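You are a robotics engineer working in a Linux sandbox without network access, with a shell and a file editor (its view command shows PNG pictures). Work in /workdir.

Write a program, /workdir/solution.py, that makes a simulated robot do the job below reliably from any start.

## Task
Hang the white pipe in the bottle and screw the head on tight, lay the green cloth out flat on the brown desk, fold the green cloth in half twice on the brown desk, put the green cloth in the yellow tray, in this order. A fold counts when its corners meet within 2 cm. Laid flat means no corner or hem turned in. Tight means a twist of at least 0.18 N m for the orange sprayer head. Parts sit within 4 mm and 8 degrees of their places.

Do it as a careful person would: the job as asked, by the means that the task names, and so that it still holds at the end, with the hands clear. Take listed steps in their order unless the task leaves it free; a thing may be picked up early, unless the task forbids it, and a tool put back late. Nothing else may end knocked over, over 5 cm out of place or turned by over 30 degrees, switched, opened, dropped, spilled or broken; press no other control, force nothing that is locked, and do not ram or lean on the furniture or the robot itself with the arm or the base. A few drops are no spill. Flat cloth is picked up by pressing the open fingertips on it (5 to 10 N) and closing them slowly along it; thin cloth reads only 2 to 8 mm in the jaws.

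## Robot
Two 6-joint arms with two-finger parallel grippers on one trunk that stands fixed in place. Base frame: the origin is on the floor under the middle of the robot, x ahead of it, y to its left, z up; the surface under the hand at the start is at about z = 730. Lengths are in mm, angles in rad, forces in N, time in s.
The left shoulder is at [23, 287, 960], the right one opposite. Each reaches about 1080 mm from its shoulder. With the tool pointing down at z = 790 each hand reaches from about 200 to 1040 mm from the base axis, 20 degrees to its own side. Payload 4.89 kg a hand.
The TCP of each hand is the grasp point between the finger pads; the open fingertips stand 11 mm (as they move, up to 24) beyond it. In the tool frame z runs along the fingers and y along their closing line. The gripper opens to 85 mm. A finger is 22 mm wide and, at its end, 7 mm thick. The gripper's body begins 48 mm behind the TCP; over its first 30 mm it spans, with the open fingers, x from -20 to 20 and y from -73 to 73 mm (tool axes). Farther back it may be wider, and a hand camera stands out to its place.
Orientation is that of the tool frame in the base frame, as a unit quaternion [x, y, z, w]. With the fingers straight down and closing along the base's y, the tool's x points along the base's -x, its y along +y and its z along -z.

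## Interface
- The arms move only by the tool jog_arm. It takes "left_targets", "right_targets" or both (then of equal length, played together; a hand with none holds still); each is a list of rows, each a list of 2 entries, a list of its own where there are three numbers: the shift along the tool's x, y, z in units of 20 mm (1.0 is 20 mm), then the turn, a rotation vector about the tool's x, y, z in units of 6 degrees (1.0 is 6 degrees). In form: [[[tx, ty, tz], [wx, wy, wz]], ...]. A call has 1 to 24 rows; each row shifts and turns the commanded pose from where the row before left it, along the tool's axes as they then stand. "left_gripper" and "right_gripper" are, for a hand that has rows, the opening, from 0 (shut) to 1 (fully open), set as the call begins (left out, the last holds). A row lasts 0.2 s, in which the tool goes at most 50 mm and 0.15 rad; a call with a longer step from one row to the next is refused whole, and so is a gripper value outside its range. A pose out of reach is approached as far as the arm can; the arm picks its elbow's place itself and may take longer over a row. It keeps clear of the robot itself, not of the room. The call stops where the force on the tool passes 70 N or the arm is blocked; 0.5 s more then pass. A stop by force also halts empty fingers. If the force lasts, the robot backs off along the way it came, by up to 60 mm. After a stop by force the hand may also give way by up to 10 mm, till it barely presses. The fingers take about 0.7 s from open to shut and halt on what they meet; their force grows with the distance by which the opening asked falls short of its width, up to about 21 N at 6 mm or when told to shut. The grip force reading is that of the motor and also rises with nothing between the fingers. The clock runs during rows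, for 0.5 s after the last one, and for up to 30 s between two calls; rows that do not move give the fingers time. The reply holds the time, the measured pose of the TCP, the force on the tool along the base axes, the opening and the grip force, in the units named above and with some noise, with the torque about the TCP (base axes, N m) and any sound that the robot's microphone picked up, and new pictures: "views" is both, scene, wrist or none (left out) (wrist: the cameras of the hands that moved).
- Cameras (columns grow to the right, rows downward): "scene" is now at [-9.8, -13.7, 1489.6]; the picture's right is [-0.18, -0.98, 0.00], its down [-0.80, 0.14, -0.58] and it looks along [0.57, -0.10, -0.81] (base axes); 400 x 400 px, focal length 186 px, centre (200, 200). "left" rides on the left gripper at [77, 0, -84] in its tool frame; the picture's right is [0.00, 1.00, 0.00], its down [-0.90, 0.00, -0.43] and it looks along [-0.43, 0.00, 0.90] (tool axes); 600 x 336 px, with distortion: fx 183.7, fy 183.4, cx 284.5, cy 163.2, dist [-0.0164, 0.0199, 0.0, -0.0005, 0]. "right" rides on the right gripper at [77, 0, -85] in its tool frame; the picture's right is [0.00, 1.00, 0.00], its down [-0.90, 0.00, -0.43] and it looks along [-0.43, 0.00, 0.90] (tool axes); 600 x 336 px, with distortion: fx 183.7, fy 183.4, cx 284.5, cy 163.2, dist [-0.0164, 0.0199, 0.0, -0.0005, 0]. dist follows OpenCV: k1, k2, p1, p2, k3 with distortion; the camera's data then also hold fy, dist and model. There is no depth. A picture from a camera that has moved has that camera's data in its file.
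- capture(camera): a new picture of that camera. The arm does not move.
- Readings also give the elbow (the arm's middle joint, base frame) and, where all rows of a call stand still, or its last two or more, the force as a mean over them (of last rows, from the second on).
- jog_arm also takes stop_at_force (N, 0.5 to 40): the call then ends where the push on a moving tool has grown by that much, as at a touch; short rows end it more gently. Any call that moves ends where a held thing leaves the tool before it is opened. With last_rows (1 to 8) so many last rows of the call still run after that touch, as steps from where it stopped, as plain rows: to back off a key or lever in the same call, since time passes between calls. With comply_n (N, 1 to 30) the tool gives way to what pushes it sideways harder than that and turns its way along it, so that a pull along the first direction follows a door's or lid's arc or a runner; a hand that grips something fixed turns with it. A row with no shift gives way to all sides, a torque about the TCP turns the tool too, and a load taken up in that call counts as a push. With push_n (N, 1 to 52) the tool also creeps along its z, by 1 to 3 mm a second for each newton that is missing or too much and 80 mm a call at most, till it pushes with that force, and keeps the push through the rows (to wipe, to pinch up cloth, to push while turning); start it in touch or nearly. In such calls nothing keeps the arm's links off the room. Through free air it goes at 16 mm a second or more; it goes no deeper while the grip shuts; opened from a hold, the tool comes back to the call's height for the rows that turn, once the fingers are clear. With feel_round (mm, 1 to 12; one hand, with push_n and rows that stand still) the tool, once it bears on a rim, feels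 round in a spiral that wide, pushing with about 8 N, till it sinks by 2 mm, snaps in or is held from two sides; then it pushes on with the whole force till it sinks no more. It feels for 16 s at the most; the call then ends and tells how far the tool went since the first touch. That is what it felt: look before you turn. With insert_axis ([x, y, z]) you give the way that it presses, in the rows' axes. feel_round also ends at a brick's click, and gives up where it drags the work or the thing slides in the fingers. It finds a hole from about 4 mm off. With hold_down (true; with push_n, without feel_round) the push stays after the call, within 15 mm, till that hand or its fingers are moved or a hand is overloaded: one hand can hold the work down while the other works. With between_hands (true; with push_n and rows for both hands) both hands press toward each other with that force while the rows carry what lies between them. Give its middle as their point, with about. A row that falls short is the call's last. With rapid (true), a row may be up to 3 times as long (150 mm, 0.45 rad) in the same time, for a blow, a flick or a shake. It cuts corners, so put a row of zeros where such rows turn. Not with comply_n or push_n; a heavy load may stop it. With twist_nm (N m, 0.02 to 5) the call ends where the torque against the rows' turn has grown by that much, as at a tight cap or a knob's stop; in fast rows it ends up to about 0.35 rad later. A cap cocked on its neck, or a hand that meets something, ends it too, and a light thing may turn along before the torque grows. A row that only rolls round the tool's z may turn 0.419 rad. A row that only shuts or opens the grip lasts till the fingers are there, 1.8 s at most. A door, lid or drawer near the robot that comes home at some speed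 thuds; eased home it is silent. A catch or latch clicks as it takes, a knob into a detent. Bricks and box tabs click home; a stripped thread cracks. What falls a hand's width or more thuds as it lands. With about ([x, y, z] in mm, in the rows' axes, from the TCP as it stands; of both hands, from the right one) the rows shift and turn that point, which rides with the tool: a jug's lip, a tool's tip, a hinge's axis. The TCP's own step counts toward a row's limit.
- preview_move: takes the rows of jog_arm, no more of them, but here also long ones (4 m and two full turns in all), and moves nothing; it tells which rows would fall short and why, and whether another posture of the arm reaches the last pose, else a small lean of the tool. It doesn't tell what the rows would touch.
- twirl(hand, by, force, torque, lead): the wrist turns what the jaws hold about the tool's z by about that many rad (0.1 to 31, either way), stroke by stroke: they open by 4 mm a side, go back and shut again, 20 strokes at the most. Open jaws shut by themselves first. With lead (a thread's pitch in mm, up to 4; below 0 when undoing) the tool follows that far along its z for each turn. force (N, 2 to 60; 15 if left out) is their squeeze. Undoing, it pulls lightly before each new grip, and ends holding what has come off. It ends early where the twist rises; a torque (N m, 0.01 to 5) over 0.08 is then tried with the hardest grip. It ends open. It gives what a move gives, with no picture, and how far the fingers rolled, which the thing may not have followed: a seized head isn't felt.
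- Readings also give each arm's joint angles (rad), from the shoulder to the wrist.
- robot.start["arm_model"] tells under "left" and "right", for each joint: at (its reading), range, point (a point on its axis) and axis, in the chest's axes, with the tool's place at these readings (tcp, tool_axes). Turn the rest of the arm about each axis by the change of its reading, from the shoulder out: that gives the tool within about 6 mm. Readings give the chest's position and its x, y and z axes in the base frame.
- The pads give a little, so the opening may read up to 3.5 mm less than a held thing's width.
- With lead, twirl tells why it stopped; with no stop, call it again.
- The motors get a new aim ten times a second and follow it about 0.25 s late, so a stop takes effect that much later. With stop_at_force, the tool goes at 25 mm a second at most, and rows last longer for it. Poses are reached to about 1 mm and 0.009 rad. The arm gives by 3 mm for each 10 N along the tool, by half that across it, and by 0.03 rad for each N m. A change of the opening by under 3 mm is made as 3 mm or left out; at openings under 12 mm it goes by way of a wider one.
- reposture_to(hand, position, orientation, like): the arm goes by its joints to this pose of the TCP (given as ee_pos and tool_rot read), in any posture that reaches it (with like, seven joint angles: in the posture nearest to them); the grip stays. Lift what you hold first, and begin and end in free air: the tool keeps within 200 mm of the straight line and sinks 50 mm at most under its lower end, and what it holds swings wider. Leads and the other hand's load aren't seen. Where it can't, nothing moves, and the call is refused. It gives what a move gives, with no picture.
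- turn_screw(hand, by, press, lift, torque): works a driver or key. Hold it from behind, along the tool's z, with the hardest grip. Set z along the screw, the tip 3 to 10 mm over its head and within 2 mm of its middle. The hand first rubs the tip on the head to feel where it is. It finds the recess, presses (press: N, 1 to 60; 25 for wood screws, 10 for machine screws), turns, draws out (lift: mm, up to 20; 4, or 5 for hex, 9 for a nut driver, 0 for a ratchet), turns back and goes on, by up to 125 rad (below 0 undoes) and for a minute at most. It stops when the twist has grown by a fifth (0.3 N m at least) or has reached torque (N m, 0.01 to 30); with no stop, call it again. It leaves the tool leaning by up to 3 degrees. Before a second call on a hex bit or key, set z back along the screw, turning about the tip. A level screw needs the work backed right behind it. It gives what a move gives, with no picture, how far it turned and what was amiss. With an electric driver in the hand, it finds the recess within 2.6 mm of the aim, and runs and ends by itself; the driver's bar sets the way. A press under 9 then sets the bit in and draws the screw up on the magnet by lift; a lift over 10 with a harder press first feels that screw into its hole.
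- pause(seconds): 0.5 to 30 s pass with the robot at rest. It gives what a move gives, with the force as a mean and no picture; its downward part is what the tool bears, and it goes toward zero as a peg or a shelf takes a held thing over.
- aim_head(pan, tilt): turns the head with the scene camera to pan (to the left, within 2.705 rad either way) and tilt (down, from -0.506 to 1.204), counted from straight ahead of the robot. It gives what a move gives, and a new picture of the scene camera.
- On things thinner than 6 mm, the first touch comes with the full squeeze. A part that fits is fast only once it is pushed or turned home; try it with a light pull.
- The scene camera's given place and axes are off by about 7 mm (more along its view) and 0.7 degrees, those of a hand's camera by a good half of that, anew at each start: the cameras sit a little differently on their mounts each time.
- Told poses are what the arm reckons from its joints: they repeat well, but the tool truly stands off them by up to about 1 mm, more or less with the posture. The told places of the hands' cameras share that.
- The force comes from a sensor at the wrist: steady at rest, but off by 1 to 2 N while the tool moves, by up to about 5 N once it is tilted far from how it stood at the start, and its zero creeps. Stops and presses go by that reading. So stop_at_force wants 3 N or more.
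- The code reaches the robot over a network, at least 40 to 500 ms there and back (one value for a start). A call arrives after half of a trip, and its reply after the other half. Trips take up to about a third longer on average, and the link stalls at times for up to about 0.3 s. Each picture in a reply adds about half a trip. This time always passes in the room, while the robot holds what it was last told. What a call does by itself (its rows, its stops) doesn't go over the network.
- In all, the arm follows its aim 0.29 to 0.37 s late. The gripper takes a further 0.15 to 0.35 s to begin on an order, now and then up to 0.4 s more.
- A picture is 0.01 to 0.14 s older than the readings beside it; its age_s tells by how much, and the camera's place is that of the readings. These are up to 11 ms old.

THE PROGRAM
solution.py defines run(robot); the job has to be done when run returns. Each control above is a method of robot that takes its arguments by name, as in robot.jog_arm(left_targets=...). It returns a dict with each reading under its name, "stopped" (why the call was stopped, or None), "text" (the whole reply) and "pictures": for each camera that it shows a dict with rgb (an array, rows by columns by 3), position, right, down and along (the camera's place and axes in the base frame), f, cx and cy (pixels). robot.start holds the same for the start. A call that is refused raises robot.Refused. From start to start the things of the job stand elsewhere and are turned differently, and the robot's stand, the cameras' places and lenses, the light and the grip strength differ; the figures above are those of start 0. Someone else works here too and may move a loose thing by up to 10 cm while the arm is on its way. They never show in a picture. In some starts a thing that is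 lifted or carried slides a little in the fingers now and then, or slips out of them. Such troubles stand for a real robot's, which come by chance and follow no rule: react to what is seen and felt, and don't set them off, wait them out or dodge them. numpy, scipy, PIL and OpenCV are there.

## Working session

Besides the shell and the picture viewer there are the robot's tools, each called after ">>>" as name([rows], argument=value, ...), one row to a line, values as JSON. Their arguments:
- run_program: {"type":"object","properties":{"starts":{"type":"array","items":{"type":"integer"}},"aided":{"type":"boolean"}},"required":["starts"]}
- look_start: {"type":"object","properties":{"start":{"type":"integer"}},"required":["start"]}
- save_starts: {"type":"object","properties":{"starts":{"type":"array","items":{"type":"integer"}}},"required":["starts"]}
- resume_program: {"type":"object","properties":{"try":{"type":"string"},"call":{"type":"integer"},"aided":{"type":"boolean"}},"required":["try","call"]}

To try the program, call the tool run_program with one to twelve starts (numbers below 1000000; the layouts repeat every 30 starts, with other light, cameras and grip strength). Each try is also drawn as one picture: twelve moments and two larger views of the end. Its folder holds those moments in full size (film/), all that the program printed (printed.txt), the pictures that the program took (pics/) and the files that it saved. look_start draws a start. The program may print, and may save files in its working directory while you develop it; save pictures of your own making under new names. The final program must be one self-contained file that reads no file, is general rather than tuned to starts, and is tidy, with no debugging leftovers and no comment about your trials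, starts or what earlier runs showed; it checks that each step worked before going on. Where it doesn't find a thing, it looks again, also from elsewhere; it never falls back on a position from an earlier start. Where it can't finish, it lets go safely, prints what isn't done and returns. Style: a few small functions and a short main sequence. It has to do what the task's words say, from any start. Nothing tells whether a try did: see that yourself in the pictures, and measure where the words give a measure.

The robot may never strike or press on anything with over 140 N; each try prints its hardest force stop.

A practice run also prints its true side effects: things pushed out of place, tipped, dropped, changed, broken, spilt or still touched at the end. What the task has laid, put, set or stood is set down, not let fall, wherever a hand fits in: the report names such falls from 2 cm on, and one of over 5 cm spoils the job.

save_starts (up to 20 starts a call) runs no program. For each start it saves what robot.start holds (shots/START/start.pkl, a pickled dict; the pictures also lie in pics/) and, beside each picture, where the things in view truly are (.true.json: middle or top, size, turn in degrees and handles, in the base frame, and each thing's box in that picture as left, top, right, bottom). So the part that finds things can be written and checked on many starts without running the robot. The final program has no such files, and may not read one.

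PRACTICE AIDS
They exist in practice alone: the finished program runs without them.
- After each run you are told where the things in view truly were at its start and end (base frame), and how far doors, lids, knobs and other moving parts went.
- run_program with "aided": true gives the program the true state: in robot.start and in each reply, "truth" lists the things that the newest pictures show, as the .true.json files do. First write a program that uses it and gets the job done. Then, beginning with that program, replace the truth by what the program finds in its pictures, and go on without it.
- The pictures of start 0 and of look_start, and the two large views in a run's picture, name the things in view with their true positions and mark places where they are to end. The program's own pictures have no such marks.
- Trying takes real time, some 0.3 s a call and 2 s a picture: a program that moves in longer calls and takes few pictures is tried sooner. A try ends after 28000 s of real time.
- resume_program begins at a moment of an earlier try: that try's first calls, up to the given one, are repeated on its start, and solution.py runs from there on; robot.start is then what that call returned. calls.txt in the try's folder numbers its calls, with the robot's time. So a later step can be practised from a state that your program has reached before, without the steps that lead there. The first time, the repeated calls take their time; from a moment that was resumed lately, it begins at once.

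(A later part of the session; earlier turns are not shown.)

View /workdir/tmp/m.png

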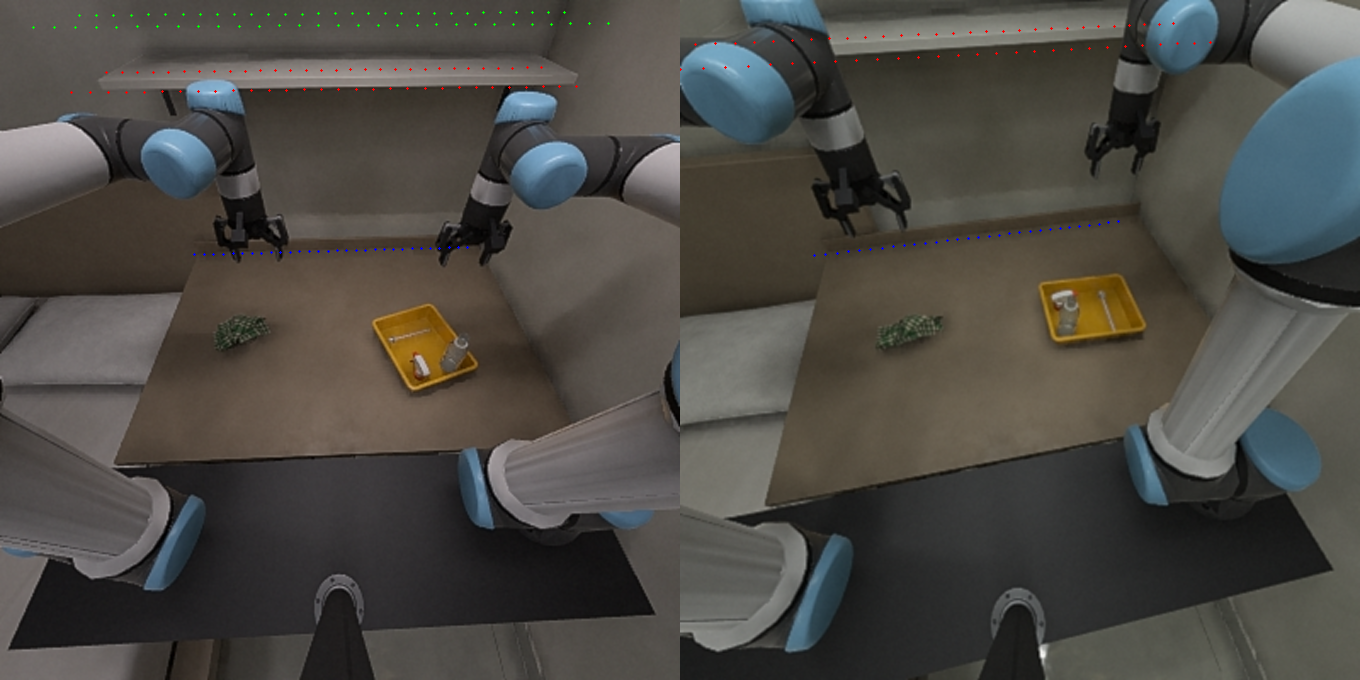

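```bash
cd /workdir/dev; ls; wc -l f/*.py f_058/*.py; cat f/a_rig.py
```

```text
arc.py
base.py
bottle.py
bottle_old.py
chain.py
cl.py
cloth.py
cloth_old.py
core.py
cv.py
dbg.py
e1.py
e10.py
e11.py
e12.py
e13.py
e14.py
e15.py
e16.py
e17.py
e18.py
e19.py
e2.py
e20.py
e21.py
e22.py
e23.py
e24.py
e25.py
e26.py
e27.py
e28.py
e29.py
e3.py
e30.py
e31.py
e32.py
e33.py
e34.py
e35.py
e36.py
e37.py
e38.py
e4.py
e5.py
e6.py
e7.py
e8.py
e9.py
ends.py
f
f2.py
f_050
f_051
f_058
flat.py
flib.py
fold.py
ft.py
hist.py
kc.py
kh.py
kin_test.py
kt.py
last.sh
lg.sh
mix.py
mk.sh
mkf.sh
mkres.py
mkres2.py
mock.py
mont.py
moved.py
ortho.py
parts.py
pics.sh
pre.py
raw.py
rep.py
rv.py
s.py
see.py
seq.py
sh.py
sheet.py
sq.sh
st1.py
t_a.py
t_air.py
t_b.py
t_c.py
t_c2.py
t_cal.py
t_cal2.py
t_cal3.py
t_close.py
t_d.py
t_e.py
t_e2.py
t_ear.py
t_ear2.py
t_ear3.py
t_ear4.py
t_f.py
t_fh.py
t_first.py
t_flat.py
t_g.py
t_h.py
t_h2.py
t_hem.py
t_hv.py
t_in.py
t_in2.py
t_init.py
t_k.py
t_p.py
t_pil.py
t_r.py
t_roll.py
t_s.py
t_tip.py
t_tip2.py
t_trail.py
t_tray.py
t_tray2.py
t_u.py
t_v.py
tell.py
tlib.py
top.py
v.py
zc.py
   217 f/a_rig.py
   314 f/b_see.py
   301 f/c_bottle.py
   473 f/d_cloth.py
    64 f/e_main.py
    16 f/x_cloth.py
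    43 f/x_iron.py
    11 f/x_reach.py
    14 f/x_res.py
    11 f/x_tab.py
    54 f/x_tmp.py
    89 f/z_dbg.py
   217 f_058/a_rig.py
   314 f_058/b_see.py
   301 f_058/c_bottle.py
   466 f_058/d_cloth.py
    64 f_058/e_main.py
    43 f_058/x_iron.py
    11 f_058/x_reach.py
    14 f_058/x_res.py
    11 f_058/x_tab.py
    54 f_058/x_tmp.py
    89 f_058/z_dbg.py
  3191 total
"""Puts the spray bottle together, then lays the cloth flat, folds it twice and puts it in the tray."""
from collections import namedtuple
from itertools import combinations

import cv2
import numpy as np
from scipy import ndimage
from scipy.spatial.transform import Rotation as Rot

X, Y, UP = np.eye(3)
HANDS = ("left", "right")
SIDE = {"left": 1, "right": -1}
STILL = [[0, 0, 0], [0, 0, 0]]
CAMERA_AT = np.array([77.0, 0.0, -84.5])
CAMERA_PITCH = 0.444
FINGERTIP = 25.0
DESK = 730.0
TOUCH = DESK + FINGERTIP


class Trouble(Exception):
    """A step that could not be done."""


# ---- Geometry

def unit(v):
    v = np.asarray(v, float)
    return v / max(np.linalg.norm(v), 1e-9)


def dist(a, b):
    return float(np.linalg.norm(np.subtract(a, b)))


def way(angle):
    return np.array([np.cos(angle), np.sin(angle), 0.0])


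def bearing(v):
    return float(np.arctan2(v[1], v[0]))


def normal(direction):
    return np.cross(UP, direction)


def wrap(angle):
    return (angle + np.pi) % (2 * np.pi) - np.pi


def at(p, z):
    return np.array([p[0], p[1], z], float)


def turn(rotvec):
    return Rot.from_rotvec(rotvec).as_matrix()


def lattice(*axes):
    return np.stack(np.meshgrid(*axes, indexing="ij"), -1).reshape(-1, len(axes))


def tool_down(heading, lean=(0, 0, 0)):
    """Fingers down, camera towards `heading`; the wrist then leans over by the level vector `lean` (rad)."""
    return turn(np.cross(UP, lean)) @ np.column_stack([way(heading), -way(heading + np.pi / 2), -UP])


def heading_and_lean(R):
    """The inverse of tool_down."""
    back = -R[:, 2]
    lean = unit(back * [1, 1, 0]) * np.arccos(np.clip(back[2], -1, 1))
    return bearing(turn(-np.cross(UP, lean)) @ R[:, 0]), lean


def across(direction, prefer=np.pi):
    """Fingers down, the jaws closing along a level direction, the camera near the heading `prefer`."""
    heading = bearing(direction) + np.pi / 2
    return tool_down(min((heading, heading + np.pi), key=lambda h: abs(wrap(h - prefer))))


def turned(R, was, becomes):
    return turn(UP * wrap(bearing(becomes) - bearing(was))) @ R


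def tip_pose(tip, R):
    return tip - FINGERTIP * R[:, 2], R


def camera_pose(eye, heading, pitch=0.0):
    """The tool pose that puts its camera at `eye`, looking `pitch` away from straight down."""
    R = tool_down(heading, way(heading) * (pitch - CAMERA_PITCH))
    return np.asarray(eye, float) - R @ CAMERA_AT, R


# ---- Moving

BASE = {hand: np.array([60.0, 420.0 * SIDE[hand], 960.0]) for hand in HANDS}
PARK = {"left": (np.array([430, 480, 1100]), tool_down(np.pi)), "right": (np.array([400, -140, 1100]), tool_down(np.pi))}
Posture = namedtuple("Posture", "stretch bend roll")


def posture(hand, p, R):
    """How far the arm stretches for a tool pose, and its last two joint angles."""
    wrist = p - 242 * R[:, 2] - BASE[hand]
    sideways = normal(way(bearing(wrist) + SIDE[hand] * np.arcsin(min(134 / np.hypot(*wrist[:2]), 1))))
    link = unit(np.cross(R[:, 2], sideways))
    return Posture(dist(wrist + 127 * SIDE[hand] * sideways, 100 * link), np.arccos(np.clip(R[:, 2] @ sideways, -1, 1)),
                   np.arctan2(np.cross(-link, R[:, 0]) @ R[:, 2], -link @ R[:, 0]))


def reachable(hand, p, R):
    stretch, bend, roll = posture(hand, p, R)
    return 230 < stretch < 800 and 0.3 < bend < np.pi - 0.3 and abs(roll) < 2.95


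def rolled(hand, p, R, lowest=-2.97, highest=2.97):
    """R turned about the fingers until the wrist's roll lies between two angles."""
    roll = posture(hand, p, R).roll
    return R @ turn(UP * (np.clip(roll, lowest, highest) - roll))


def glide(hand, start, end, n):
    """n poses from start to end, rolling the way that keeps the wrist inside its range."""
    (p0, R0), (p1, R1) = start, end
    (h0, lean0), (h1, lean1) = heading_and_lean(R0), heading_and_lean(R1)
    roll = posture(hand, p0, R0).roll - posture(hand, p1, R1).roll
    h1 = h0 + roll + wrap(h1 - h0 - roll)
    return [(p0 + (p1 - p0) * s, tool_down(h0 + (h1 - h0) * s, lean0 + (lean1 - lean0) * s))
            for s in np.arange(1, n + 1) / n]


def to_rows(poses):
    return [[(R0.T @ (p1 - p0) / 20).tolist(), (Rot.from_matrix(R0.T @ R1).as_rotvec(degrees=True) / 6).tolist()]
            for (p0, R0), (p1, R1) in zip(poses, poses[1:])]


class Rig:
    """The robot with its newest readings, moved by poses in the base frame."""

    def __init__(self, robot):
        self.robot, self.now = robot, robot.start
        self.camera_shift = {h: camera_error(View(robot.start["pictures"][h]), *self.pose(h)) for h in HANDS}

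    def pose(self, hand):
        return np.array(self.now[hand + "_ee_pos"]), Rot.from_quat(self.now[hand + "_tool_rot"]).as_matrix()

    def place(self, hand):
        return self.pose(hand)[0]

    def width(self, hand):
        return self.now[hand + "_width"]

    def jog(self, rows, grip=None, **options):
        """Plays {hand: rows} with the jaws opened to `grip` mm; tells whether the rows ran to their end."""
        if grip is not None:
            options.update({hand + "_gripper": grip / 85 for hand in rows})
        for first in range(0, max(map(len, rows.values())), 24):
            self.now = self.robot.jog_arm(**{h + "_targets": r[first:first + 24] for h, r in rows.items()}, **options)
            if any(word in (self.now["stopped"] or "") for word in ("limit", "blocked")):
                raise Trouble("an arm ran into something")
            if self.now["stopped"]:
                return False
        return True

    def travel(self, routes, step=40, **options):
        """Moves the hands together through {hand: [(position, rotation or None), ...]}, `step` mm a row."""
        poses = {hand: [self.pose(hand)] for hand in routes}
        for goals in zip(*routes.values()):
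            legs, n = {}, 1
            for hand, (p, R) in zip(routes, goals):
                start = poses[hand][-1]
                legs[hand] = start, (np.asarray(p, float), rolled(hand, p, start[1] if R is None else R))
                shift, spin = 12 * np.linalg.norm(to_rows([start] + glide(hand, *legs[hand], 12)), axis=2).max(axis=0)
                n = max(n, int(np.ceil(max(shift * 20 / step, spin / 1.35))))
            for hand in routes:
                poses[hand] += glide(hand, *legs[hand], n)
        return self.jog({hand: to_rows(poses[hand]) for hand in routes}, **options)

    def go(self, hand, p, R=None, **options):
        return self.travel({hand: [(p, R)]}, **options)

    def settle(self, hand, p, R, grip=None):
        """Goes to a pose and takes out what is left of the error."""
        self.go(hand, p, R, grip=grip)
        self.go(hand, p, R)

    def shift(self, hands, by, **options):
        return self.travel({h: [(self.place(h) + by, None)] for h in hands}, **options)

    def withdraw(self, hand, mm, **options):
        self.shift([hand], -mm * self.pose(hand)[1][:, 2], **options)

    def park(self, hand):
        if dist(self.place(hand), PARK[hand][0]) > 10:
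            self.go(hand, *PARK[hand])

    def grip(self, hand, mm, rows=2):
        self.jog({hand: [STILL] * rows}, mm)
        return self.width(hand)

    def let_go(self, hands, opening=50):
        self.jog({h: [STILL] * 2 for h in hands}, opening)
        self.shift(hands, 90 * UP)

    def look(self, hand):
        p, R = self.pose(hand)
        view = View(self.robot.capture(camera=hand)["pictures"][hand], R @ self.camera_shift[hand])
        for part in gripper_parts(self.width(hand)):
            view.hide(p + part @ R.T)
        return view

    def look_from(self, hand, eye, heading=np.pi, pitch=0.25):
        self.go(hand, *camera_pose(eye, heading, pitch), grip=85)
        return self.look(hand)
```

```bash
cd /workdir/dev; cat f/d_cloth.py
```

```text
# ---- Handling the cloth

BENCH = at([530, 170], DESK)


def survey(rig, around, height, hand="left"):
    eye = at(np.clip(around[:2], [300, -60], [760, 650]), DESK + height)
    return Cloth(rig.look_from(hand, eye), around)


def find_cloth(rig):
    """The cloth, looked for from one place over the desk after another."""
    rig.park("right")
    for offset in (0, 0), (150, 200), (200, -150), (-150, 200), (-150, -150):
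        try:
            cloth = survey(rig, BENCH + at(offset, 0), 440)
        except Trouble:
            continue
        if dist(cloth.middle, BENCH + at(offset, 0)) > 90 or cloth.area < 30000:
            return survey(rig, cloth.middle, 280 if cloth.area < 30000 else 440)
        return cloth
    raise Trouble("the cloth is nowhere to be seen")


def desk_edge(rig):
    """The y of the desk's left edge, as seen from straight above it."""
    y = BENCH[1] + 330
    for x in 2 * [520, 440, 600]:
        seen = find_edge(rig.look_from("left", np.array([x, y, DESK + 300])), [x, y])
        if seen is not None and abs(seen - y) < 20:
            return seen
        y = y if seen is None else seen
    raise Trouble("the desk's left edge is nowhere to be seen")


def touch_down(rig, spots, opening, origin=None):
    """Sets the fingertips down at {hand: (point, rotation)}, at a slant if they are to come from an origin."""
    lines = {h: (at(p, TOUCH), UP + (0 if origin is None else unit(origin - p)), R) for h, (p, R) in spots.items()}
    rig.travel({h: [(at(rig.place(h), max(rig.place(h)[2], 860)), None), (at(p + 22 * up, 860), R), (p + 22 * up, R)]
                for h, (p, up, R) in lines.items()}, grip=opening)
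    for hand, (p, up, R) in lines.items():
        rig.go(hand, p - 12 * up, R, step=4, stop_at_force=4)


def drag(rig, spots, by):
    """Slides the cloth along the desk under the shut fingers."""
    touch_down(rig, spots, 0)
    rig.shift(spots, by, step=12, push_n=4)
    rig.shift(spots, 90 * UP)


def press(rig, spots, origin):
    """Presses corners down, stroking them away from an origin."""
    touch_down(rig, spots, 0, origin)
    rig.shift(spots, -3 * UP)
    rig.shift(spots, 60 * UP)


def holding(rig, hands):
    return all(0.4 < rig.width(h) < 20 for h in hands)


def pinch(rig, spots):
    """Pinches up the cloth at {hand: (point, rotation)}; tells whether each hand holds it."""
    touch_down(rig, spots, 50)
    rig.jog({h: [STILL] * 5 for h in spots}, 0, push_n=7)
    rig.shift(spots, 7 * UP, step=4, grip=0)
    log('! p' + ','.join('%.1f' % rig.width(h) for h in spots))  #dbg
    return holding(rig, spots)


def pinch_corner(rig, hand, corner, k, prefer=np.pi):
    """Pinches a corner with the jaws closing across its side k."""
    along, inward = corner.sides[k], corner.sides[1 - k]
    return pinch(rig, {hand: (corner.place + 16 * along + 20 * inward, across(inward, prefer))})


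def hold_up(rig, turns, middle, span):
    """Lifts the cloth with both hands to `middle` and pulls it taut along y, by `span` at most; tells the span."""
    left, right = map(rig.place, HANDS)
    half, centre, swing = min(dist(left, right), span) * 0.47, (left + right) / 2, bearing(left - right)
    routes = {}
    for hand in HANDS:
        raised = centre + (middle - centre) * [0, 0.4, 0.7]
        routes[hand] = [(raised + SIDE[hand] * half * way(swing), None)]
        poses = glide(hand, (at(raised, middle[2]), rig.pose(hand)[1]), (middle, turns[hand]), 3)
        for s, (p, R) in zip((1 / 3, 2 / 3, 1), poses):
            routes[hand].append((p + SIDE[hand] * half * way(swing + s * wrap(np.pi / 2 - swing)), R))
    rig.travel(routes, step=25)
    if not rig.travel({h: [(middle + SIDE[h] * span / 2 * Y, None)] for h in HANDS}, step=3, stop_at_force=3):
        span = dist(*map(rig.place, HANDS)) - 6
        rig.travel({h: [(middle + SIDE[h] * span / 2 * Y, None)] for h in HANDS})
    return span


def fling(rig, turns, span, length, ahead, end):
    """Holds the cloth up and swings it down along x, so that it lands stretched out behind the hands at `end`."""
    swing = np.array([(-145, 0, 0), (140, 0, -50), (105, 0, -105), (80, 0, -110), (40, 0, -30)])
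    swing = swing * [ahead * min(1, length / 220 + 0.1), 0, (length - 5) / 295]
    run = swing[:, 0].sum() * X + 30 * ahead * X
    span = hold_up(rig, turns, at(end - run, TOUCH + length + 30), span)
    ends = {h: at(rig.place(h) + run, TOUCH + 4) for h in HANDS}
    rig.jog({h: [[(step @ rig.pose(h)[1] / 20).tolist(), [0, 0, 0]] for step in swing] for h in HANDS}, rapid=True)
    rig.travel({h: [(p - 8 * ahead * X + 5 * UP, None), (p, None)] for h, p in ends.items()}, step=15)
    log('! S%d' % span)  #dbg
    return span


def clamp(rig, hem, inward, edge, heading):
    """Scoops up a hem that droops over the desk's edge and shuts the left jaws on it; tells their width."""
    p = at(hem + inward * (edge + 14.5 + 10 * abs(inward[0]) - hem[1]) / inward[1], DESK + 7)
    R = tool_down(heading, -1.25 * inward)
    rig.go("left", p - 50 * inward + 100 * UP, R, grip=56)
    rig.settle("left", p - 50 * inward, R)
    if not rig.go("left", p, R, step=6, stop_at_force=5):
        p = rig.place("left") - 4 * inward
        log('! bumped')  #dbg
    log('! s', droop(edge))  #dbg
    rig.go("left", p + 30 * UP, R, step=6, stop_at_force=8)
    log('! >', droop(edge))  #dbg
    return rig.grip("left", 0, 3)


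def unclamp(rig):
    rig.travel({"left": [(rig.place("left") + 9 * UP, None)] * 2}, grip=24)
    rig.withdraw("left", 50, step=15)


# ---- Laying it flat

def facing(corner, k=0):
    """1 or -1, by the way round from a corner's side k to its other side."""
    return np.sign(np.cross(corner.sides[k], corner.sides[1 - k])[2])


def first_hold(rig, cloth):
    """Pinches an open corner, else the hem near the far left tip, since a curled tip would take a crease.

    Tells the way from that corner or tip into the cloth.
    """
    for corner in cloth.corners():
        if corner.fit > 0.72 and dist(corner.place, cloth.tip(-sum(corner.sides))[0]) < 20:
            log('! clean')  #dbg
            pinch_corner(rig, "left", corner, 1)
            return unit(sum(corner.sides))
    log('! unclean')  #dbg
    tip, inward = cloth.tip(unit([0.7, 1, 0]))
    ring = cloth.points[abs(np.linalg.norm(cloth.points - tip, axis=1) - 43) < 3]
    hem = ring[np.argmax(ring @ normal(inward) + 60 * (cloth.plan.read(smooth(cloth.green, 1), ring) > 0.3))]
    into = normal(unit(tip - hem))
    spot, by = hem + 18 * into, -65 * inward
    if VAR(2): by = -65 * unit(into + 0.4 * inward); log('! sideways')  #dbg
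    drag(rig, {"left": (spot, across(into))}, by)
    survey(rig, spot + by, 260)  #dbg
    pinch(rig, {"left": (spot + by, across(into))})
    return inward


def trail(rig, R):
    """Lets the cloth hang from the left hand and draws it out along the desk."""
    rig.park("right")
    path = [(-120, 430), (-100, 380), (60, 275), (190, 140), (265, 40)]
    route = [(at(BENCH + [-20, y, 0], TOUCH + z), R) for y, z in path]
    rig.travel({"left": [(at(rig.place("left"), 900), None)] + route}, step=28)


def next_corner(corners, held):
    """An open corner that shares a side with the held one, and that side; None if there is none."""
    for corner in corners:
        for k in (0, 1):
            straight = corner.sides[k] @ unit(held - corner.place) > 0.8
            if corner.fit > 0.55 and straight and dist(held, corner.place) < SIDES[k] + 5:
                return corner, k


def far_hem(cloth, corners):
    """A place on a straight hem near one of the corners, else on the cloth's right tip: (place, along, inward, face)."""
    best, spot = 15, None
    for corner in corners:
        for k in (0, 1):
            along, inward = corner.sides[k], corner.sides[1 - k]
            u, v = ((cloth.points - corner.place) @ side for side in (along, inward))
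            stray = [v[abs(u - s) < 4].min(initial=99) for s in (52, 70, 88)]
            if np.abs(stray).max() < best:
                best = np.abs(stray).max()
                log('! hk%d/%d' % (k, best))  #dbg
                spot = corner.place + 70 * along + (stray[1] + 15) * inward, along, inward + along / 2, facing(corner, k)
    tip, inward = cloth.tip(-Y)
    return spot or (tip + 55 * inward, normal(inward), inward, 1)


def unfurl(rig, cloth):
    """Opens the crumpled cloth; tells which way it was flung by two corners, or 0 if it did not come to that."""
    inward = first_hold(rig, cloth)
    R, trailed = rig.pose("left")[1], False
    for step in range(7):
        if not holding(rig, ["left"]):
            break
        if not trailed:
            trail(rig, turned(R, inward, (0, 2, -2, 0)[step // 2] * X - Y))
        if rig.width("left") > 3.8:
            break
        trailed = not trailed
        cloth = survey(rig, BENCH - [20, 40, 0], 330 if trailed else 400, "right")
        held = at(rig.place("left"), DESK)
        corners = [c for c in cloth.corners() if c.fit > 0.5 and dist(c.place, held) > 190]
        if next_corner(corners, held):
            corner, k = next_corner(corners, held)
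            log('! B%d' % k)  #dbg
            if pinch_corner(rig, "right", corner, k):
                ahead, trailed = facing(corner, k), True
                turns = {"left": turned(R, inward, -Y - ahead * X), "right": turned(rig.pose("right")[1], corner.sides[k], Y)}
                span = fling(rig, turns, SIDES[k] + 10, SIDES[1 - k] - 15, ahead, BENCH + (20 + 190 * ahead) * X)
                if span < SIDES[k] - 25 and holding(rig, ["right"]):
                    return ahead
            rig.let_go(["right"])
        elif trailed:
            spot, along, into, ahead = far_hem(cloth, [c for c in corners if dist(c.place, held) > 260])
            log('! hem')  #dbg
            if dist(spot, held) > 190 and pinch(rig, {"right": (spot, across(along))}):
                turns = {"left": turned(R, inward, -Y), "right": turned(rig.pose("right")[1], into, Y)}
                fling(rig, turns, 380, 245, ahead, BENCH + (20 + 140 * ahead) * X)
            rig.let_go(["right"])
    return 0


def open_side(cloth):
    """The best side with both corners open: (corner for the left hand, for the right, side), or None."""
    best, side = 0, None
    for pair in combinations([c for c in cloth.corners() if c.fit > 0.5], 2):
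        a, b = sorted(pair, key=lambda corner: -corner.place[1])
        chord = unit(b.place - a.place)
        for k in (0, 1):
            straight = min(a.sides[k] @ chord, -b.sides[k] @ chord)
            score = a.fit + b.fit + straight + 0.3 * abs(chord[1])
            if (score > best and straight > 0.8 and -60 < dist(a.place, b.place) - SIDES[k] < 20
                    and a.sides[1 - k] @ b.sides[1 - k] > 0):
                best, side = score, (a, b, k)
    return side


def spread(rig, a, b, k, turn_over):
    """Takes two corners and flings the cloth out; tells which way, or 0 if a hand missed."""
    corners = dict(zip(HANDS, (a, b)))
    if not all(pinch_corner(rig, h, corners[h], k, np.pi - SIDE[h] * 0.5) for h in HANDS):
        return 0
    ahead = facing(b, k) * (-1 if turn_over else 1)
    turns = {h: turned(rig.pose(h)[1], corners[h].sides[k], -SIDE[h] * Y) for h in HANDS}
    fling(rig, turns, SIDES[k] - 34, SIDES[1 - k] - 15, ahead, BENCH + (20 + 190 * ahead) * X)
    return ahead


def tug(rig, box, back):
    """Draws the hem that landed first back a little, which pulls out a pleat."""
    hem = box.middle + (box.depth / 2 - 20) * back
    drag(rig, {h: (hem + SIDE[h] * (box.width / 2 - 35) * box.left, tool_down(np.pi)) for h in HANDS}, 50 * back)


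def lies_flat(cloth, slack):
    short, long = sorted(cloth.box()[3:])
    log('! [%dx%d g%d a%d]' % (*cloth.box()[3:], cloth.gap(), cloth.area / SIDES[0] / SIDES[1] * 100), opened())  #dbg
    return (short > SIDES[0] - 9 - slack and long > SIDES[1] - 9 - slack and cloth.gap() < 17 + slack
            and cloth.area > 0.89 * SIDES[0] * SIDES[1] - 300 * slack)


def end_turns(along):
    """The rotations with which the hands take the two ends of a line that runs towards the left hand."""
    return {h: across(normal(along), np.pi - SIDE[h] * 0.5) for h in HANDS}


def inspect_corners(rig, middle, along):
    """Each hand looks closely at one end of the spread cloth; tells where the corners lie and how open they are."""
    outward = np.array([[SIDE[h] * along, s * normal(along)] for h in HANDS for s in (1, -1)])
    ideal = middle + np.array(SIDES[::-1]) / 2 @ outward
    ends = dict(zip(HANDS, ideal.reshape(2, 2, 3).mean(1)))
    rig.travel({h: [(at(ends[h], 880), R)] for h, R in end_turns(along).items()}, grip=85)
    seen = {h: Cloth(rig.look(h), ends[h]).corners() for h in HANDS}
    found = [next((c for c in seen[HANDS[k // 2]] if dist(c.place, p) < 35), Corner(0, p, None)) for k, p in enumerate(ideal)]
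    places, fits = np.array([c.place for c in found]), np.array([c.fit for c in found])
    log('! fits', *(fits * 100).astype(int), 'sides', *[int(dist(places[a], places[b])) for a, b in ((0, 1), (2, 3), (0, 2), (1, 3))], 'true', *true_sides(places))  #dbg
    return places, fits


def smooth_corners(rig, box):
    """Presses the corners down; tells where they lie, or None if one is turned in."""
    along = box.left if box.width > box.depth else box.ahead
    places, fits = inspect_corners(rig, box.middle, along)
    if fits.min() < 0.45:
        return None
    for k in (0, 1):
        spots = {h: places[2 * n + k] + 21 * unit(box.middle - places[2 * n + k]) for n, h in enumerate(HANDS)}
        press(rig, {h: (spots[h], R) for h, R in end_turns(along).items()}, box.middle)
    return inspect_corners(rig, box.middle, along)[0]


def lay_flat(rig, edge):
    """Lays the cloth out flat; tells where its corners lie, those for the left hand first."""
    cloth, spreads = find_cloth(rig), 0
    for attempt in range(10):
        if cloth.tip(Y)[0][1] > edge - 85 and cloth.middle[1] > BENCH[1] + 80 or not 330 < cloth.middle[0] < 760:
            log('! recentre')  #dbg
            drag(rig, {"left": (cloth.tip(unit(BENCH - cloth.middle))[0] / 2 + cloth.middle / 2, tool_down(np.pi))}, at(BENCH - cloth.middle, 0))
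            cloth = find_cloth(rig)
        side = open_side(cloth) if cloth.area > 30000 and spreads < 3 else None
        ahead, spreads = (spread(rig, *side, spreads == 1), spreads + 1) if side else (unfurl(rig, cloth), 0)
        rig.let_go(HANDS)
        cloth = find_cloth(rig)
        if ahead and lies_flat(cloth, 22):
            tug(rig, cloth.box(), -ahead * cloth.box().ahead)
            cloth = find_cloth(rig)
        if lies_flat(cloth, 2 * attempt):
            corners = smooth_corners(rig, cloth.box())
            if corners is not None:
                return corners
            cloth = find_cloth(rig)
    raise Trouble("the cloth would not lie flat")


# ---- Folding it

STRIP, STACK = SIDES[0] / 2, SIDES[1] / 2 - 5


def fold_lengthwise(rig, corners, edge):
    """Lifts the cloth by its middle line and lays it down doubled, its left end over the desk's edge."""
    left, right = corners.reshape(2, 2, 3).mean(1)
    along, turns = unit(left - right), end_turns(left - right)
    if not pinch(rig, {"left": (left - 16 * along, turns["left"]), "right": (right + 16 * along, turns["right"])}):
        raise Trouble("the cloth slipped from a hand")
    turns = {h: turned(R, along, Y) for h, R in turns.items()}
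    y = edge + 23 - SIDES[1] / 2
    x = next(x for x in range(620, 0, -10) if reachable("right", at([x, y - 143], TOUCH), turns["right"]))
    fling(rig, turns, SIDES[1] - 32, STRIP - 15, 1, at([x, min(y - 45, 340)], DESK))
    log('! F0', pairs())  #dbg
    rig.shift(HANDS, (edge + 5 - rig.place("left")[1]) * Y, step=10)
    rig.let_go(HANDS, 35)
    rig.park("right")
    strip = survey(rig, at([x - STRIP / 2, y + 30], DESK), 300)
    box = strip.box()
    log('! F1', pairs(), '[%dx%d g%d] over%d' % (box.depth, box.width, strip.gap(), strip.tip(Y)[0][1] - edge), droop(edge))  #dbg
    if not (abs(box.depth - STRIP) < 12 and abs(box.width - SIDES[1]) < 22 and strip.gap() < 24):
        raise Trouble("the first fold came out uneven")
    return strip


def fold_across(rig, strip, edge):
    """Takes the strip's left end and lays it on the right one; tells where the four corners then lie."""
    _, ahead, left, _, _ = strip.box()
    first, last = (strip.corner_towards(s * left - ahead) for s in (1, -1))
    log('! err', *corner_errors(first, last))  #dbg
    width = clamp(rig, first + STRIP / 2 * ahead, -left, edge, bearing(-ahead))
    log('! w%.1f' % width)  #dbg
    if not 1.6 < width < 4:
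        raise Trouble("the strip's end did not come between the jaws")
    p, R = rig.pose("left")
    start = p + FINGERTIP * R[:, 2]
    end = at(start + (26 + (last - start) @ left) * left, DESK + 14)
    log('! bite%d' % (SIDES[1] - 13 - (start - last) @ left))  #dbg
    arc = [tip_pose(start + (end - start) * (1 - np.cos(np.pi * s)) / 2 + 0.375 * dist(start, end) * np.sin(np.pi * s) * UP,
                    turn(1.9 * s * ahead) @ R) for s in np.arange(1, 13) / 12]
    rig.travel({"left": arc}, step=18)
    offs('arc', -left, ahead)  #dbg
    unclamp(rig)
    offs('F2', -left, ahead)  #dbg
    press(rig, {"left": (last + 19 * (ahead + left), across(ahead + left))}, None)
    stack = survey(rig, last + 50 * (ahead + left), 230)
    box = stack.box()
    offs('P', -left, ahead); log('! [%dx%d g%d]' % (box.depth, box.width, stack.gap()), *['%d:%d/%d' % (c.fit * 100, (c.place - last) @ left, (c.place - last) @ ahead) for c in stack.corners()[:2]], 'K%d/%d' % ((stack.corner_towards(-left - ahead) - last) @ left, (stack.corner_towards(-left - ahead) - last) @ ahead))  #dbg
    if box.depth > STRIP + 18 or box.width > STACK:
        raise Trouble("the second fold came out uneven")
    return stack


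# ---- Putting it in the tray

def shove(rig, middle, ahead, pivot, angle, run):
    """Pushes the stack from behind its first fold: clockwise round the pivot by `angle`, then straight on."""
    R = across(normal(ahead), np.pi + angle / 2)
    start = middle - (STRIP / 2 + 23) * ahead
    touch_down(rig, {"left": (start, R)}, 80)
    start = at(start, rig.place("left")[2])
    turns = [turn(-UP * a) for a in np.linspace(0, angle, int(angle / 0.07) + 2)]
    poses = [(start, R)] + [(pivot + Q @ (start + 12 * ahead - pivot), Q @ R) for Q in turns]
    (p, R), ahead = poses[-1], turns[-1] @ ahead
    poses += [(p + s * ahead, R) for s in np.linspace(0, run, int(run / 12) + 2)[1:]]
    rig.jog({"left": to_rows(poses)}, push_n=2)
    rig.shift(["left"], 4 * UP - 8 * ahead)
    rig.shift(["left"], 60 * UP)


def corners_over_edge(rig, stack, onward, edge):
    """Turns the stack until its four corners stand out over the desk's edge; tells where, and which way it faces."""
    for _ in range(5):
        box = stack.box()
        ahead = max((box.ahead, box.left, -box.ahead, -box.left), key=lambda side: side @ onward)
        corner = stack.corner_towards(ahead + normal(ahead))
        offs('moved', normal(ahead), -ahead); log('! over%d h%.2f' % (corner[1] - edge, bearing(ahead)), *corner_errors(corner))  #dbg
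        if corner[1] > edge + 20:
            return corner, ahead
        middle = corner - STACK / 2 * normal(ahead) + (((stack.points - corner) @ ahead).min() + STRIP / 2) * ahead
        angle, pivot = wrap(bearing(ahead) - 1.05), middle - 90 * normal(ahead)
        angle *= angle > 0.2
        corner, onward = pivot + turn(-UP * angle) @ (corner - pivot), turn(-UP * angle) @ ahead
        run = max((edge + 29 - corner[1]) / onward[1], 0)
        log('! run%d' % run)  #dbg
        shove(rig, middle, ahead, pivot, angle, run)
        stack = survey(rig, corner + run * onward - 30 * Y, 230)
    raise Trouble("the folded cloth would not slide")


def landing(tray):
    """The left hand's way down into the tray, its camera turned away from the bottle."""
    u, v = (side * np.sign(side @ (tray.neck - tray.place)) for side in (way(tray.heading), normal(way(tray.heading))))
    middle = tray.place - 32 * u - 3 * v
    for slant in sorted(np.arange(-0.5, 0.5, 0.02), key=abs):
        back, heading = turn(UP * slant) @ unit(v - u), bearing(-u - v) + slant
        poses = [tip_pose(at(middle + s * back, FLOOR + z), tool_down(heading, -lean * back))
                 for s, z, lean in ((50, 420, 0), (128, 300, 0), (128, 192, 0), (-64, 30, 0.55))]
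        rolls = [posture("left", *pose).roll for pose in poses]
        if max(np.abs(rolls)) < 3 and np.ptp(rolls) < 2:
            log('! slant%.2f' % slant)  #dbg
            return poses
    raise Trouble("the tray is out of reach")


def take_out(rig, tray):
    """Carries the cloth back to the desk if it lies in the tray."""
    cloth = survey(rig, (3 * tray.place + BENCH) / 4, 400)
    if dist(cloth.middle, tray.place) > 120:
        return
    spot = min(cloth.points, key=lambda p: dist(p, tray.place + (tray.place - tray.neck) / 5))
    R = tool_down(bearing(tray.place - tray.neck))
    rig.go("left", at(spot, ABOVE), R)
    pinch(rig, {"left": (spot, R)})
    route = [at(spot, 1180), at(BENCH, 1100), at(BENCH + 120 * Y, TOUCH + 30)]
    rig.travel({"left": [(p, R) for p in route]}, step=25)
    rig.let_go(["left"])
    rig.park("left")


def put_in_tray(rig, stack, tray, edge):
    corner, ahead = corners_over_edge(rig, stack, -X, edge)
    tray.look()
    tray.slide([495, -25])
    rig.go("right", [380, -400, 1200], tool_down(np.pi))
    carry(rig, *corners_over_edge(rig, survey(rig, corner - 30 * Y, 230), ahead, edge), tray, edge)


def carry(rig, corner, ahead, tray, edge):
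    inward = -unit(ahead + normal(ahead))
    heading = bearing(-normal(inward))
    width = clamp(rig, corner, inward, edge, heading)
    log('! w%.1f' % width)  #dbg
    if not 2 < width < 8:
        raise Trouble("the folded cloth did not come between the jaws")
    rise = [(at(rig.place("left") + s * inward, TOUCH + z), tool_down(heading, -lean * inward))
            for s, z, lean in ((20, 65, 0.6), (115, 170, 0), (155, 230, 0), (155, 420, 0))]
    over, *down = landing(tray)
    rig.travel({"left": rise + [over]}, step=22)
    rig.look('left'); offs('air', X, Y)  #dbg
    if not holding(rig, ["left"]):
        raise Trouble("the folded cloth slipped out")
    rig.travel({"left": down}, step=12)
    offs('down', X, Y)  #dbg
    unclamp(rig)
    rig.go("left", at(rig.place("left"), ABOVE + 20), over[1])
    cloth = survey(rig, tray.place, 350)
    offs('T', X, Y); log('! [%dx%d g%d]' % (*cloth.box()[3:], cloth.gap()))  #dbg
    if max(cloth.box()[3:]) > STRIP + 9 or cloth.gap() > 35 or dist(cloth.middle, tray.place) > 70:
        raise Trouble("the cloth did not land neatly in the tray")
    rig.park("left")
```

```bash
cd /workdir/dev; diff f_058/d_cloth.py f/d_cloth.py; cat f/e_main.py; cat f/z_dbg.py; cat f/x_cloth.py; cat mkf.sh
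```

```text
136,137c136,146
< def take_tip(rig, cloth):
<     """Draws out the cloth's far left tip and pinches it; tells the way into the cloth and how that corner faces."""
---
> def first_hold(rig, cloth):
>     """Pinches an open corner, else the hem near the far left tip, since a curled tip would take a crease.
> 
>     Tells the way from that corner or tip into the cloth.
>     """
>     for corner in cloth.corners():
>         if corner.fit > 0.72 and dist(corner.place, cloth.tip(-sum(corner.sides))[0]) < 20:
>             log('! clean')  #dbg
>             pinch_corner(rig, "left", corner, 1)
>             return unit(sum(corner.sides))
>     log('! unclean')  #dbg
139,150c148,156
<     for depth, reach in (6, 75), (13, 60):
<         drag(rig, {"left": (tip + depth * inward, across(inward))}, -reach * inward)
<         cloth = survey(rig, tip - reach / 2 * inward, 260)
<         tip, inward = cloth.tip(-inward)
<         for corner in cloth.corners():
<             if corner.fit > 0.55 and dist(corner.place, tip) < 30:
<                 log('! clean')  #dbg
<                 pinch_corner(rig, "left", corner, 1)
<                 return unit(sum(corner.sides)), facing(corner)
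<         log('! unclean')  #dbg
<     pinch(rig, {"left": (tip + 16 * inward, across(inward))})
<     return inward, 0
---
>     ring = cloth.points[abs(np.linalg.norm(cloth.points - tip, axis=1) - 43) < 3]
>     hem = ring[np.argmax(ring @ normal(inward) + 60 * (cloth.plan.read(smooth(cloth.green, 1), ring) > 0.3))]
>     into = normal(unit(tip - hem))
>     spot, by = hem + 18 * into, -65 * inward
>     if VAR(2): by = -65 * unit(into + 0.4 * inward); log('! sideways')  #dbg
>     drag(rig, {"left": (spot, across(into))}, by)
>     survey(rig, spot + by, 260)  #dbg
>     pinch(rig, {"left": (spot + by, across(into))})
>     return inward
161c167
< def next_corner(corners, held, face):
---
> def next_corner(corners, held):
165c171
<             straight = corner.sides[k] @ unit(held - corner.place) > (0.7 if facing(corner) == -face else 0.9)
---
>             straight = corner.sides[k] @ unit(held - corner.place) > 0.8
183c189
<     return spot or (tip + 45 * inward, normal(inward), inward, 1)
---
>     return spot or (tip + 55 * inward, normal(inward), inward, 1)
188c194
<     inward, face = take_tip(rig, cloth)
---
>     inward = first_hold(rig, cloth)
194a201,202
>         if rig.width("left") > 3.8:
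>             break
198,200c206,208
<         corners = [c for c in cloth.corners() if c.fit > 0.5 and dist(c.place, held) > 210]
<         if next_corner(corners, held, face):
<             corner, k = next_corner(corners, held, face)
---
>         corners = [c for c in cloth.corners() if c.fit > 0.5 and dist(c.place, held) > 190]
>         if next_corner(corners, held):
>             corner, k = next_corner(corners, held)
210c218
<             spot, along, into, ahead = far_hem(cloth, [c for c in corners if dist(c.place, held) > 280])
---
>             spot, along, into, ahead = far_hem(cloth, [c for c in corners if dist(c.place, held) > 260])
212c220
<             if dist(spot, held) > 210 and pinch(rig, {"right": (spot, across(along))}):
---
>             if dist(spot, held) > 190 and pinch(rig, {"right": (spot, across(along))}):
349c357
<     end = at(start + (SIDES[1] - 1 - 2 * (start - last) @ left) * left, DESK + 14)
---
>     end = at(start + (26 + (last - start) @ left) * left, DESK + 14)
461,462c469
<     if not G.get('forced') and VAR(4) == 0: G['forced'] = 1; raise Trouble('forced')  #dbg
<     if max(cloth.box()[3:]) > STRIP + 9 or cloth.gap() > 24 or dist(cloth.middle, tray.place) > 70:
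---
>     if max(cloth.box()[3:]) > STRIP + 9 or cloth.gap() > 35 or dist(cloth.middle, tray.place) > 70:
# ---- The job

def clear_hands(rig):
    """Sets down what a hand still holds, and parks both."""
    for hand in HANDS:
        if holding(rig, [hand]):
            rig.go(hand, at(rig.place(hand), TOUCH + 10), step=10, stop_at_force=4)
        if rig.place(hand)[2] < ABOVE:
            rig.grip(hand, 50)
            rig.withdraw(hand, 50)
            rig.go(hand, at(rig.place(hand), ABOVE))
    for hand in HANDS:
        rig.park(hand)


def put_away_cloth(rig, tray):
    """Lays the cloth flat, folds it and puts it in the tray, beginning anew if a step goes wrong."""
    edge = desk_edge(rig)
    log('! edge', edge - true_edge())  #dbg
    for attempts_left in (2, 1, 0):
        try:
            corners = lay_flat(rig, edge)
            log('! |')  #dbg
            stack = fold_across(rig, fold_lengthwise(rig, corners, edge), edge)
            return put_in_tray(rig, stack, tray, edge)
        except Trouble as trouble:
            log('! AGAIN', trouble)  #dbg
            attempts_left = min(attempts_left, 1) if attempts_left == 2 else 0  #dbg
            if not attempts_left:
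                raise
            clear_hands(rig)
            if tray.place[1] > -150:
                take_out(rig, tray)
            tray.slide([tray.place[0], -275])


def run(robot):
    robot = Spy(robot)  #dbg
    rig = Rig(robot)
    robot.rig = rig  #dbg
    tray, step = None, "finding the tray"
    try:
        rig.park("left")
        tray = Tray(rig)
        tray.slide([np.clip(510 + (tray.place - tray.neck)[0], 485, 560), -275])
        step = "hanging the pipe"
        hang_pipe(rig, tray)
        step = "screwing the head on"
        screw_head(rig, tray)
        step = "folding the cloth and putting it in the tray"
        log('! t%d\n! /' % rig.now['t'])  #dbg
        put_away_cloth(rig, tray)
    except (Trouble, robot.Refused) as trouble:
        print(f"Not done from {step} on: {trouble}")
        log('! TROUBLE', trouble)  #dbg
    clear_hands(rig)
    try:
        if tray:
            tray.look()
            tray.slide()
    except (Trouble, robot.Refused) as trouble:
        print(f"The tray is not back in its place: {trouble}")
    clear_hands(rig)
    offs('END', X, Y); log('! t%d' % rig.now['t'])  #dbg


import pickle, os, sys, time, traceback
G = {}
def things(r):
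    return {x['name']: x for x in r.get('truth') or []}
def fmt(x):
    if isinstance(x, np.ndarray): return str(np.round(x, 1).tolist())
    if isinstance(x, (float, np.floating)): return '%.2f' % x
    return str(x)
def log(*a):
    with open('log.txt', 'a') as f: print(*[fmt(x) for x in a], file=f)
def extra(r):
    return [l[:200] for l in r['text'].split('\n') if not l.startswith(('left_', 'right_', 'chest', 'head pan', 't:', 'right joints', 'left joints', 'stops so far'))]
def truth_line(r):
    T = things(r); out = []
    for k in ('small bottle', 'suction pipe', 'orange sprayer head', 'yellow tray'):
        if k in T: out.append('%s %s y%d t%d' % (k.split()[-1], [int(v) for v in T[k]['centre']], T[k]['yaw'], T[k]['tilt']))
    c = T.get('green cloth')
    if c: out.append('cloth %s %.2f top %d' % ([[int(v) for v in p] for p in c['own_corners']], c['lies_open'], c['top_z']))
    return out
class Spy:
    def __init__(s, robot):
        s.r = robot; s.start = robot.start; s.Refused = robot.Refused; s.n = 0; s.seen = {}; s.last = robot.start; s.truth = things(robot.start); G['spy'] = s
    def __getattr__(s, name):
        def call(**kw):
            r = getattr(s.r, name)(**kw); s.n += 1
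            f = sys._getframe(1); who = []
            while f is not None:
                if f.f_code.co_filename.endswith('solution.py') and f.f_code.co_name not in ('jog', 'travel', 'go', 'shift', 'run', 'look', 'look_from', 'main', '<listcomp>', '<dictcomp>', '<genexpr>'): who.append(f.f_code.co_name)
                f = f.f_back
            who = '<'.join(who[:3])
            s.truth.update(things(r))
            if name == 'capture':
                cam = kw['camera']
                pickle.dump(dict(pic=r['pictures'][cam], truth=things(r), who=who, cam=cam, shift=s.rig.camera_shift[cam], now={k: v for k, v in s.last.items() if k.startswith(('left_', 'right_'))}), open('c%03d.pkl' % s.n, 'wb'))
                log('#%d' % s.n, 'capture', cam, who)
            elif 't' in r and 'left_ee_pos' in r:
                s.last = r
                hs = [h for h in HANDS if h + '_targets' in kw or kw.get('hand') == h]
                log('#%d' % s.n, 't%.0f' % r['t'], who, {k: round(v, 2) for k, v in kw.items() if not k.endswith('_targets')} or '', *['%s %s F%s Tz%.2f w%.1f g%.0f' % (h[0], r[h + '_ee_pos'], [round(v) for v in r[h + '_ft_force']], r[h + '_torque'][2], r[h + '_width'], r[h + '_grasp_force']) for h in hs], *extra(r))
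            else: log('#%d' % s.n, name, who, r['text'][:300].replace('\n', ' | '))
            new = [l for l in truth_line(r) if s.seen.get(l.split()[0]) != l]
            for l in new: s.seen[l.split()[0]] = l
            if new: log('      =', *new)
            return r
        return call
def safe(f):
    def g(*a):
        try: return f(*a)
        except KeyError: return ''
    return g
def TK(): return np.array(G['spy'].truth['green cloth']['own_corners'], float)
@safe
def pairs():
    K = TK(); return '/'.join(str(v) for v in sorted(int(dist(K[i], K[j])) for i, j in combinations(range(4), 2))[:2])
@safe
def opened(): return 'o%d' % (100 * G['spy'].truth['green cloth']['lies_open'])
@safe
def true_sides(places):
    K = TK(); K = [K[np.argmin(np.linalg.norm(K - p, axis=1))] for p in places]
    return [int(dist(K[a], K[b])) for a, b in ((0, 1), (2, 3), (0, 2), (1, 3), (0, 3), (1, 2))] + ['z'] + [int(k[2] - 730) for k in K]
@safe
def corner_errors(*ps):
    K = TK(); return ['%d,%d' % tuple((p - K[np.linalg.norm(K - p, axis=1) < 40].mean(0))[:2]) if (np.linalg.norm(K - p, axis=1) < 40).any() else '?' for p in ps]
@safe
def offs(tag, f, side):
    K = TK(); m = K.mean(0); worst = max(dist(K[i], K[j]) for i, j in combinations(range(4), 2))
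    log('!', tag, 'max%d' % worst, *(['%d/%d/%d' % ((k - m) @ f, (k - m) @ side, k[2] - 730) for k in K] if tag in ('arc', 'F2', 'P', 'T') else []), 't%d' % (G['spy'].truth['green cloth']['top_z'] - 730))
ONCE = 0
@safe
def droop(edge):
    K = TK(); return ' '.join('%d/%d' % (k[1] - edge, k[2] - 730) for k in K if k[1] > edge - 60)
def true_edge():
    t = G['spy'].truth.get('brown desk'); return t['top'][1] + 600 if t else 0
@safe
def in_tray():
    T = G['spy'].truth; t = T['yellow tray']; R = turn(-UP * np.radians(t['yaw']))
    log('! in', *['%d,%d,%d' % tuple(R @ (np.array(q) - at(t['centre'], 734))) for q in T['green cloth']['corners']])
def tell(rig, find, thing):
    kind = find.__name__[5:]; T = rig.robot.truth
    t = T.get({'tray': 'yellow tray', 'pipe': 'suction pipe', 'head': 'orange sprayer head', 'bottle': 'small bottle'}[kind])
    if not t: return log('! %s%d' % (kind[0], thing.fit * 100))
    c, a = at(t['centre'], DESK), np.radians(t['yaw'])
    if kind == 'pipe': c = c + 62.5 * way(thing.heading)
    if kind == 'head': c = c + 14.5 * way(a)
    log('! %s%d/%.0f' % (kind[0], thing.fit * 100, dist(c, thing.place)))
def VAR(n=2): return int(abs(G['spy'].start['pictures']['left']['position'][0]) * 10 + G['spy'].start['right_ee_pos'][1] * 10) % n
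def LAST(): return (-64, 30, 0.55)

def run(robot):
    robot = Spy(robot); rig = Rig(robot); robot.rig = rig
    try:
        rig.park("left"); tray = Tray(rig)
        tray.slide([np.clip(510 + (tray.place - tray.neck)[0], 485, 560), -275])
        log('! t%d\n! /' % rig.now['t'])
        edge = desk_edge(rig)
        corners = lay_flat(rig, edge); log('! t%d\n! |' % rig.now['t'])
        fold_across(rig, fold_lengthwise(rig, corners, edge), edge)
    except (Trouble, robot.Refused) as trouble: log('! TROUBLE', trouble)
    log('! t%d' % rig.now['t'])
_find = find_cloth
def find_cloth(rig):
    if rig.now['t'] > 600 and sys._getframe(1).f_code.co_name == 'lay_flat': _find(rig); raise Trouble('time')
    return _find(rig)
#!/bin/bash
# mkf.sh [final | extra dev file]: builds ../solution.py
cd /workdir/dev/f
if [ "$1" = final ]; then cat a_rig.py b_see.py c_bottle.py d_cloth.py e_main.py | grep -v '#dbg' > /workdir/solution.py
else cat a_rig.py b_see.py c_bottle.py d_cloth.py e_main.py z_dbg.py $1 > /workdir/solution.py; fi
python3 -m py_compile /workdir/solution.py && wc -l /workdir/solution.py
```

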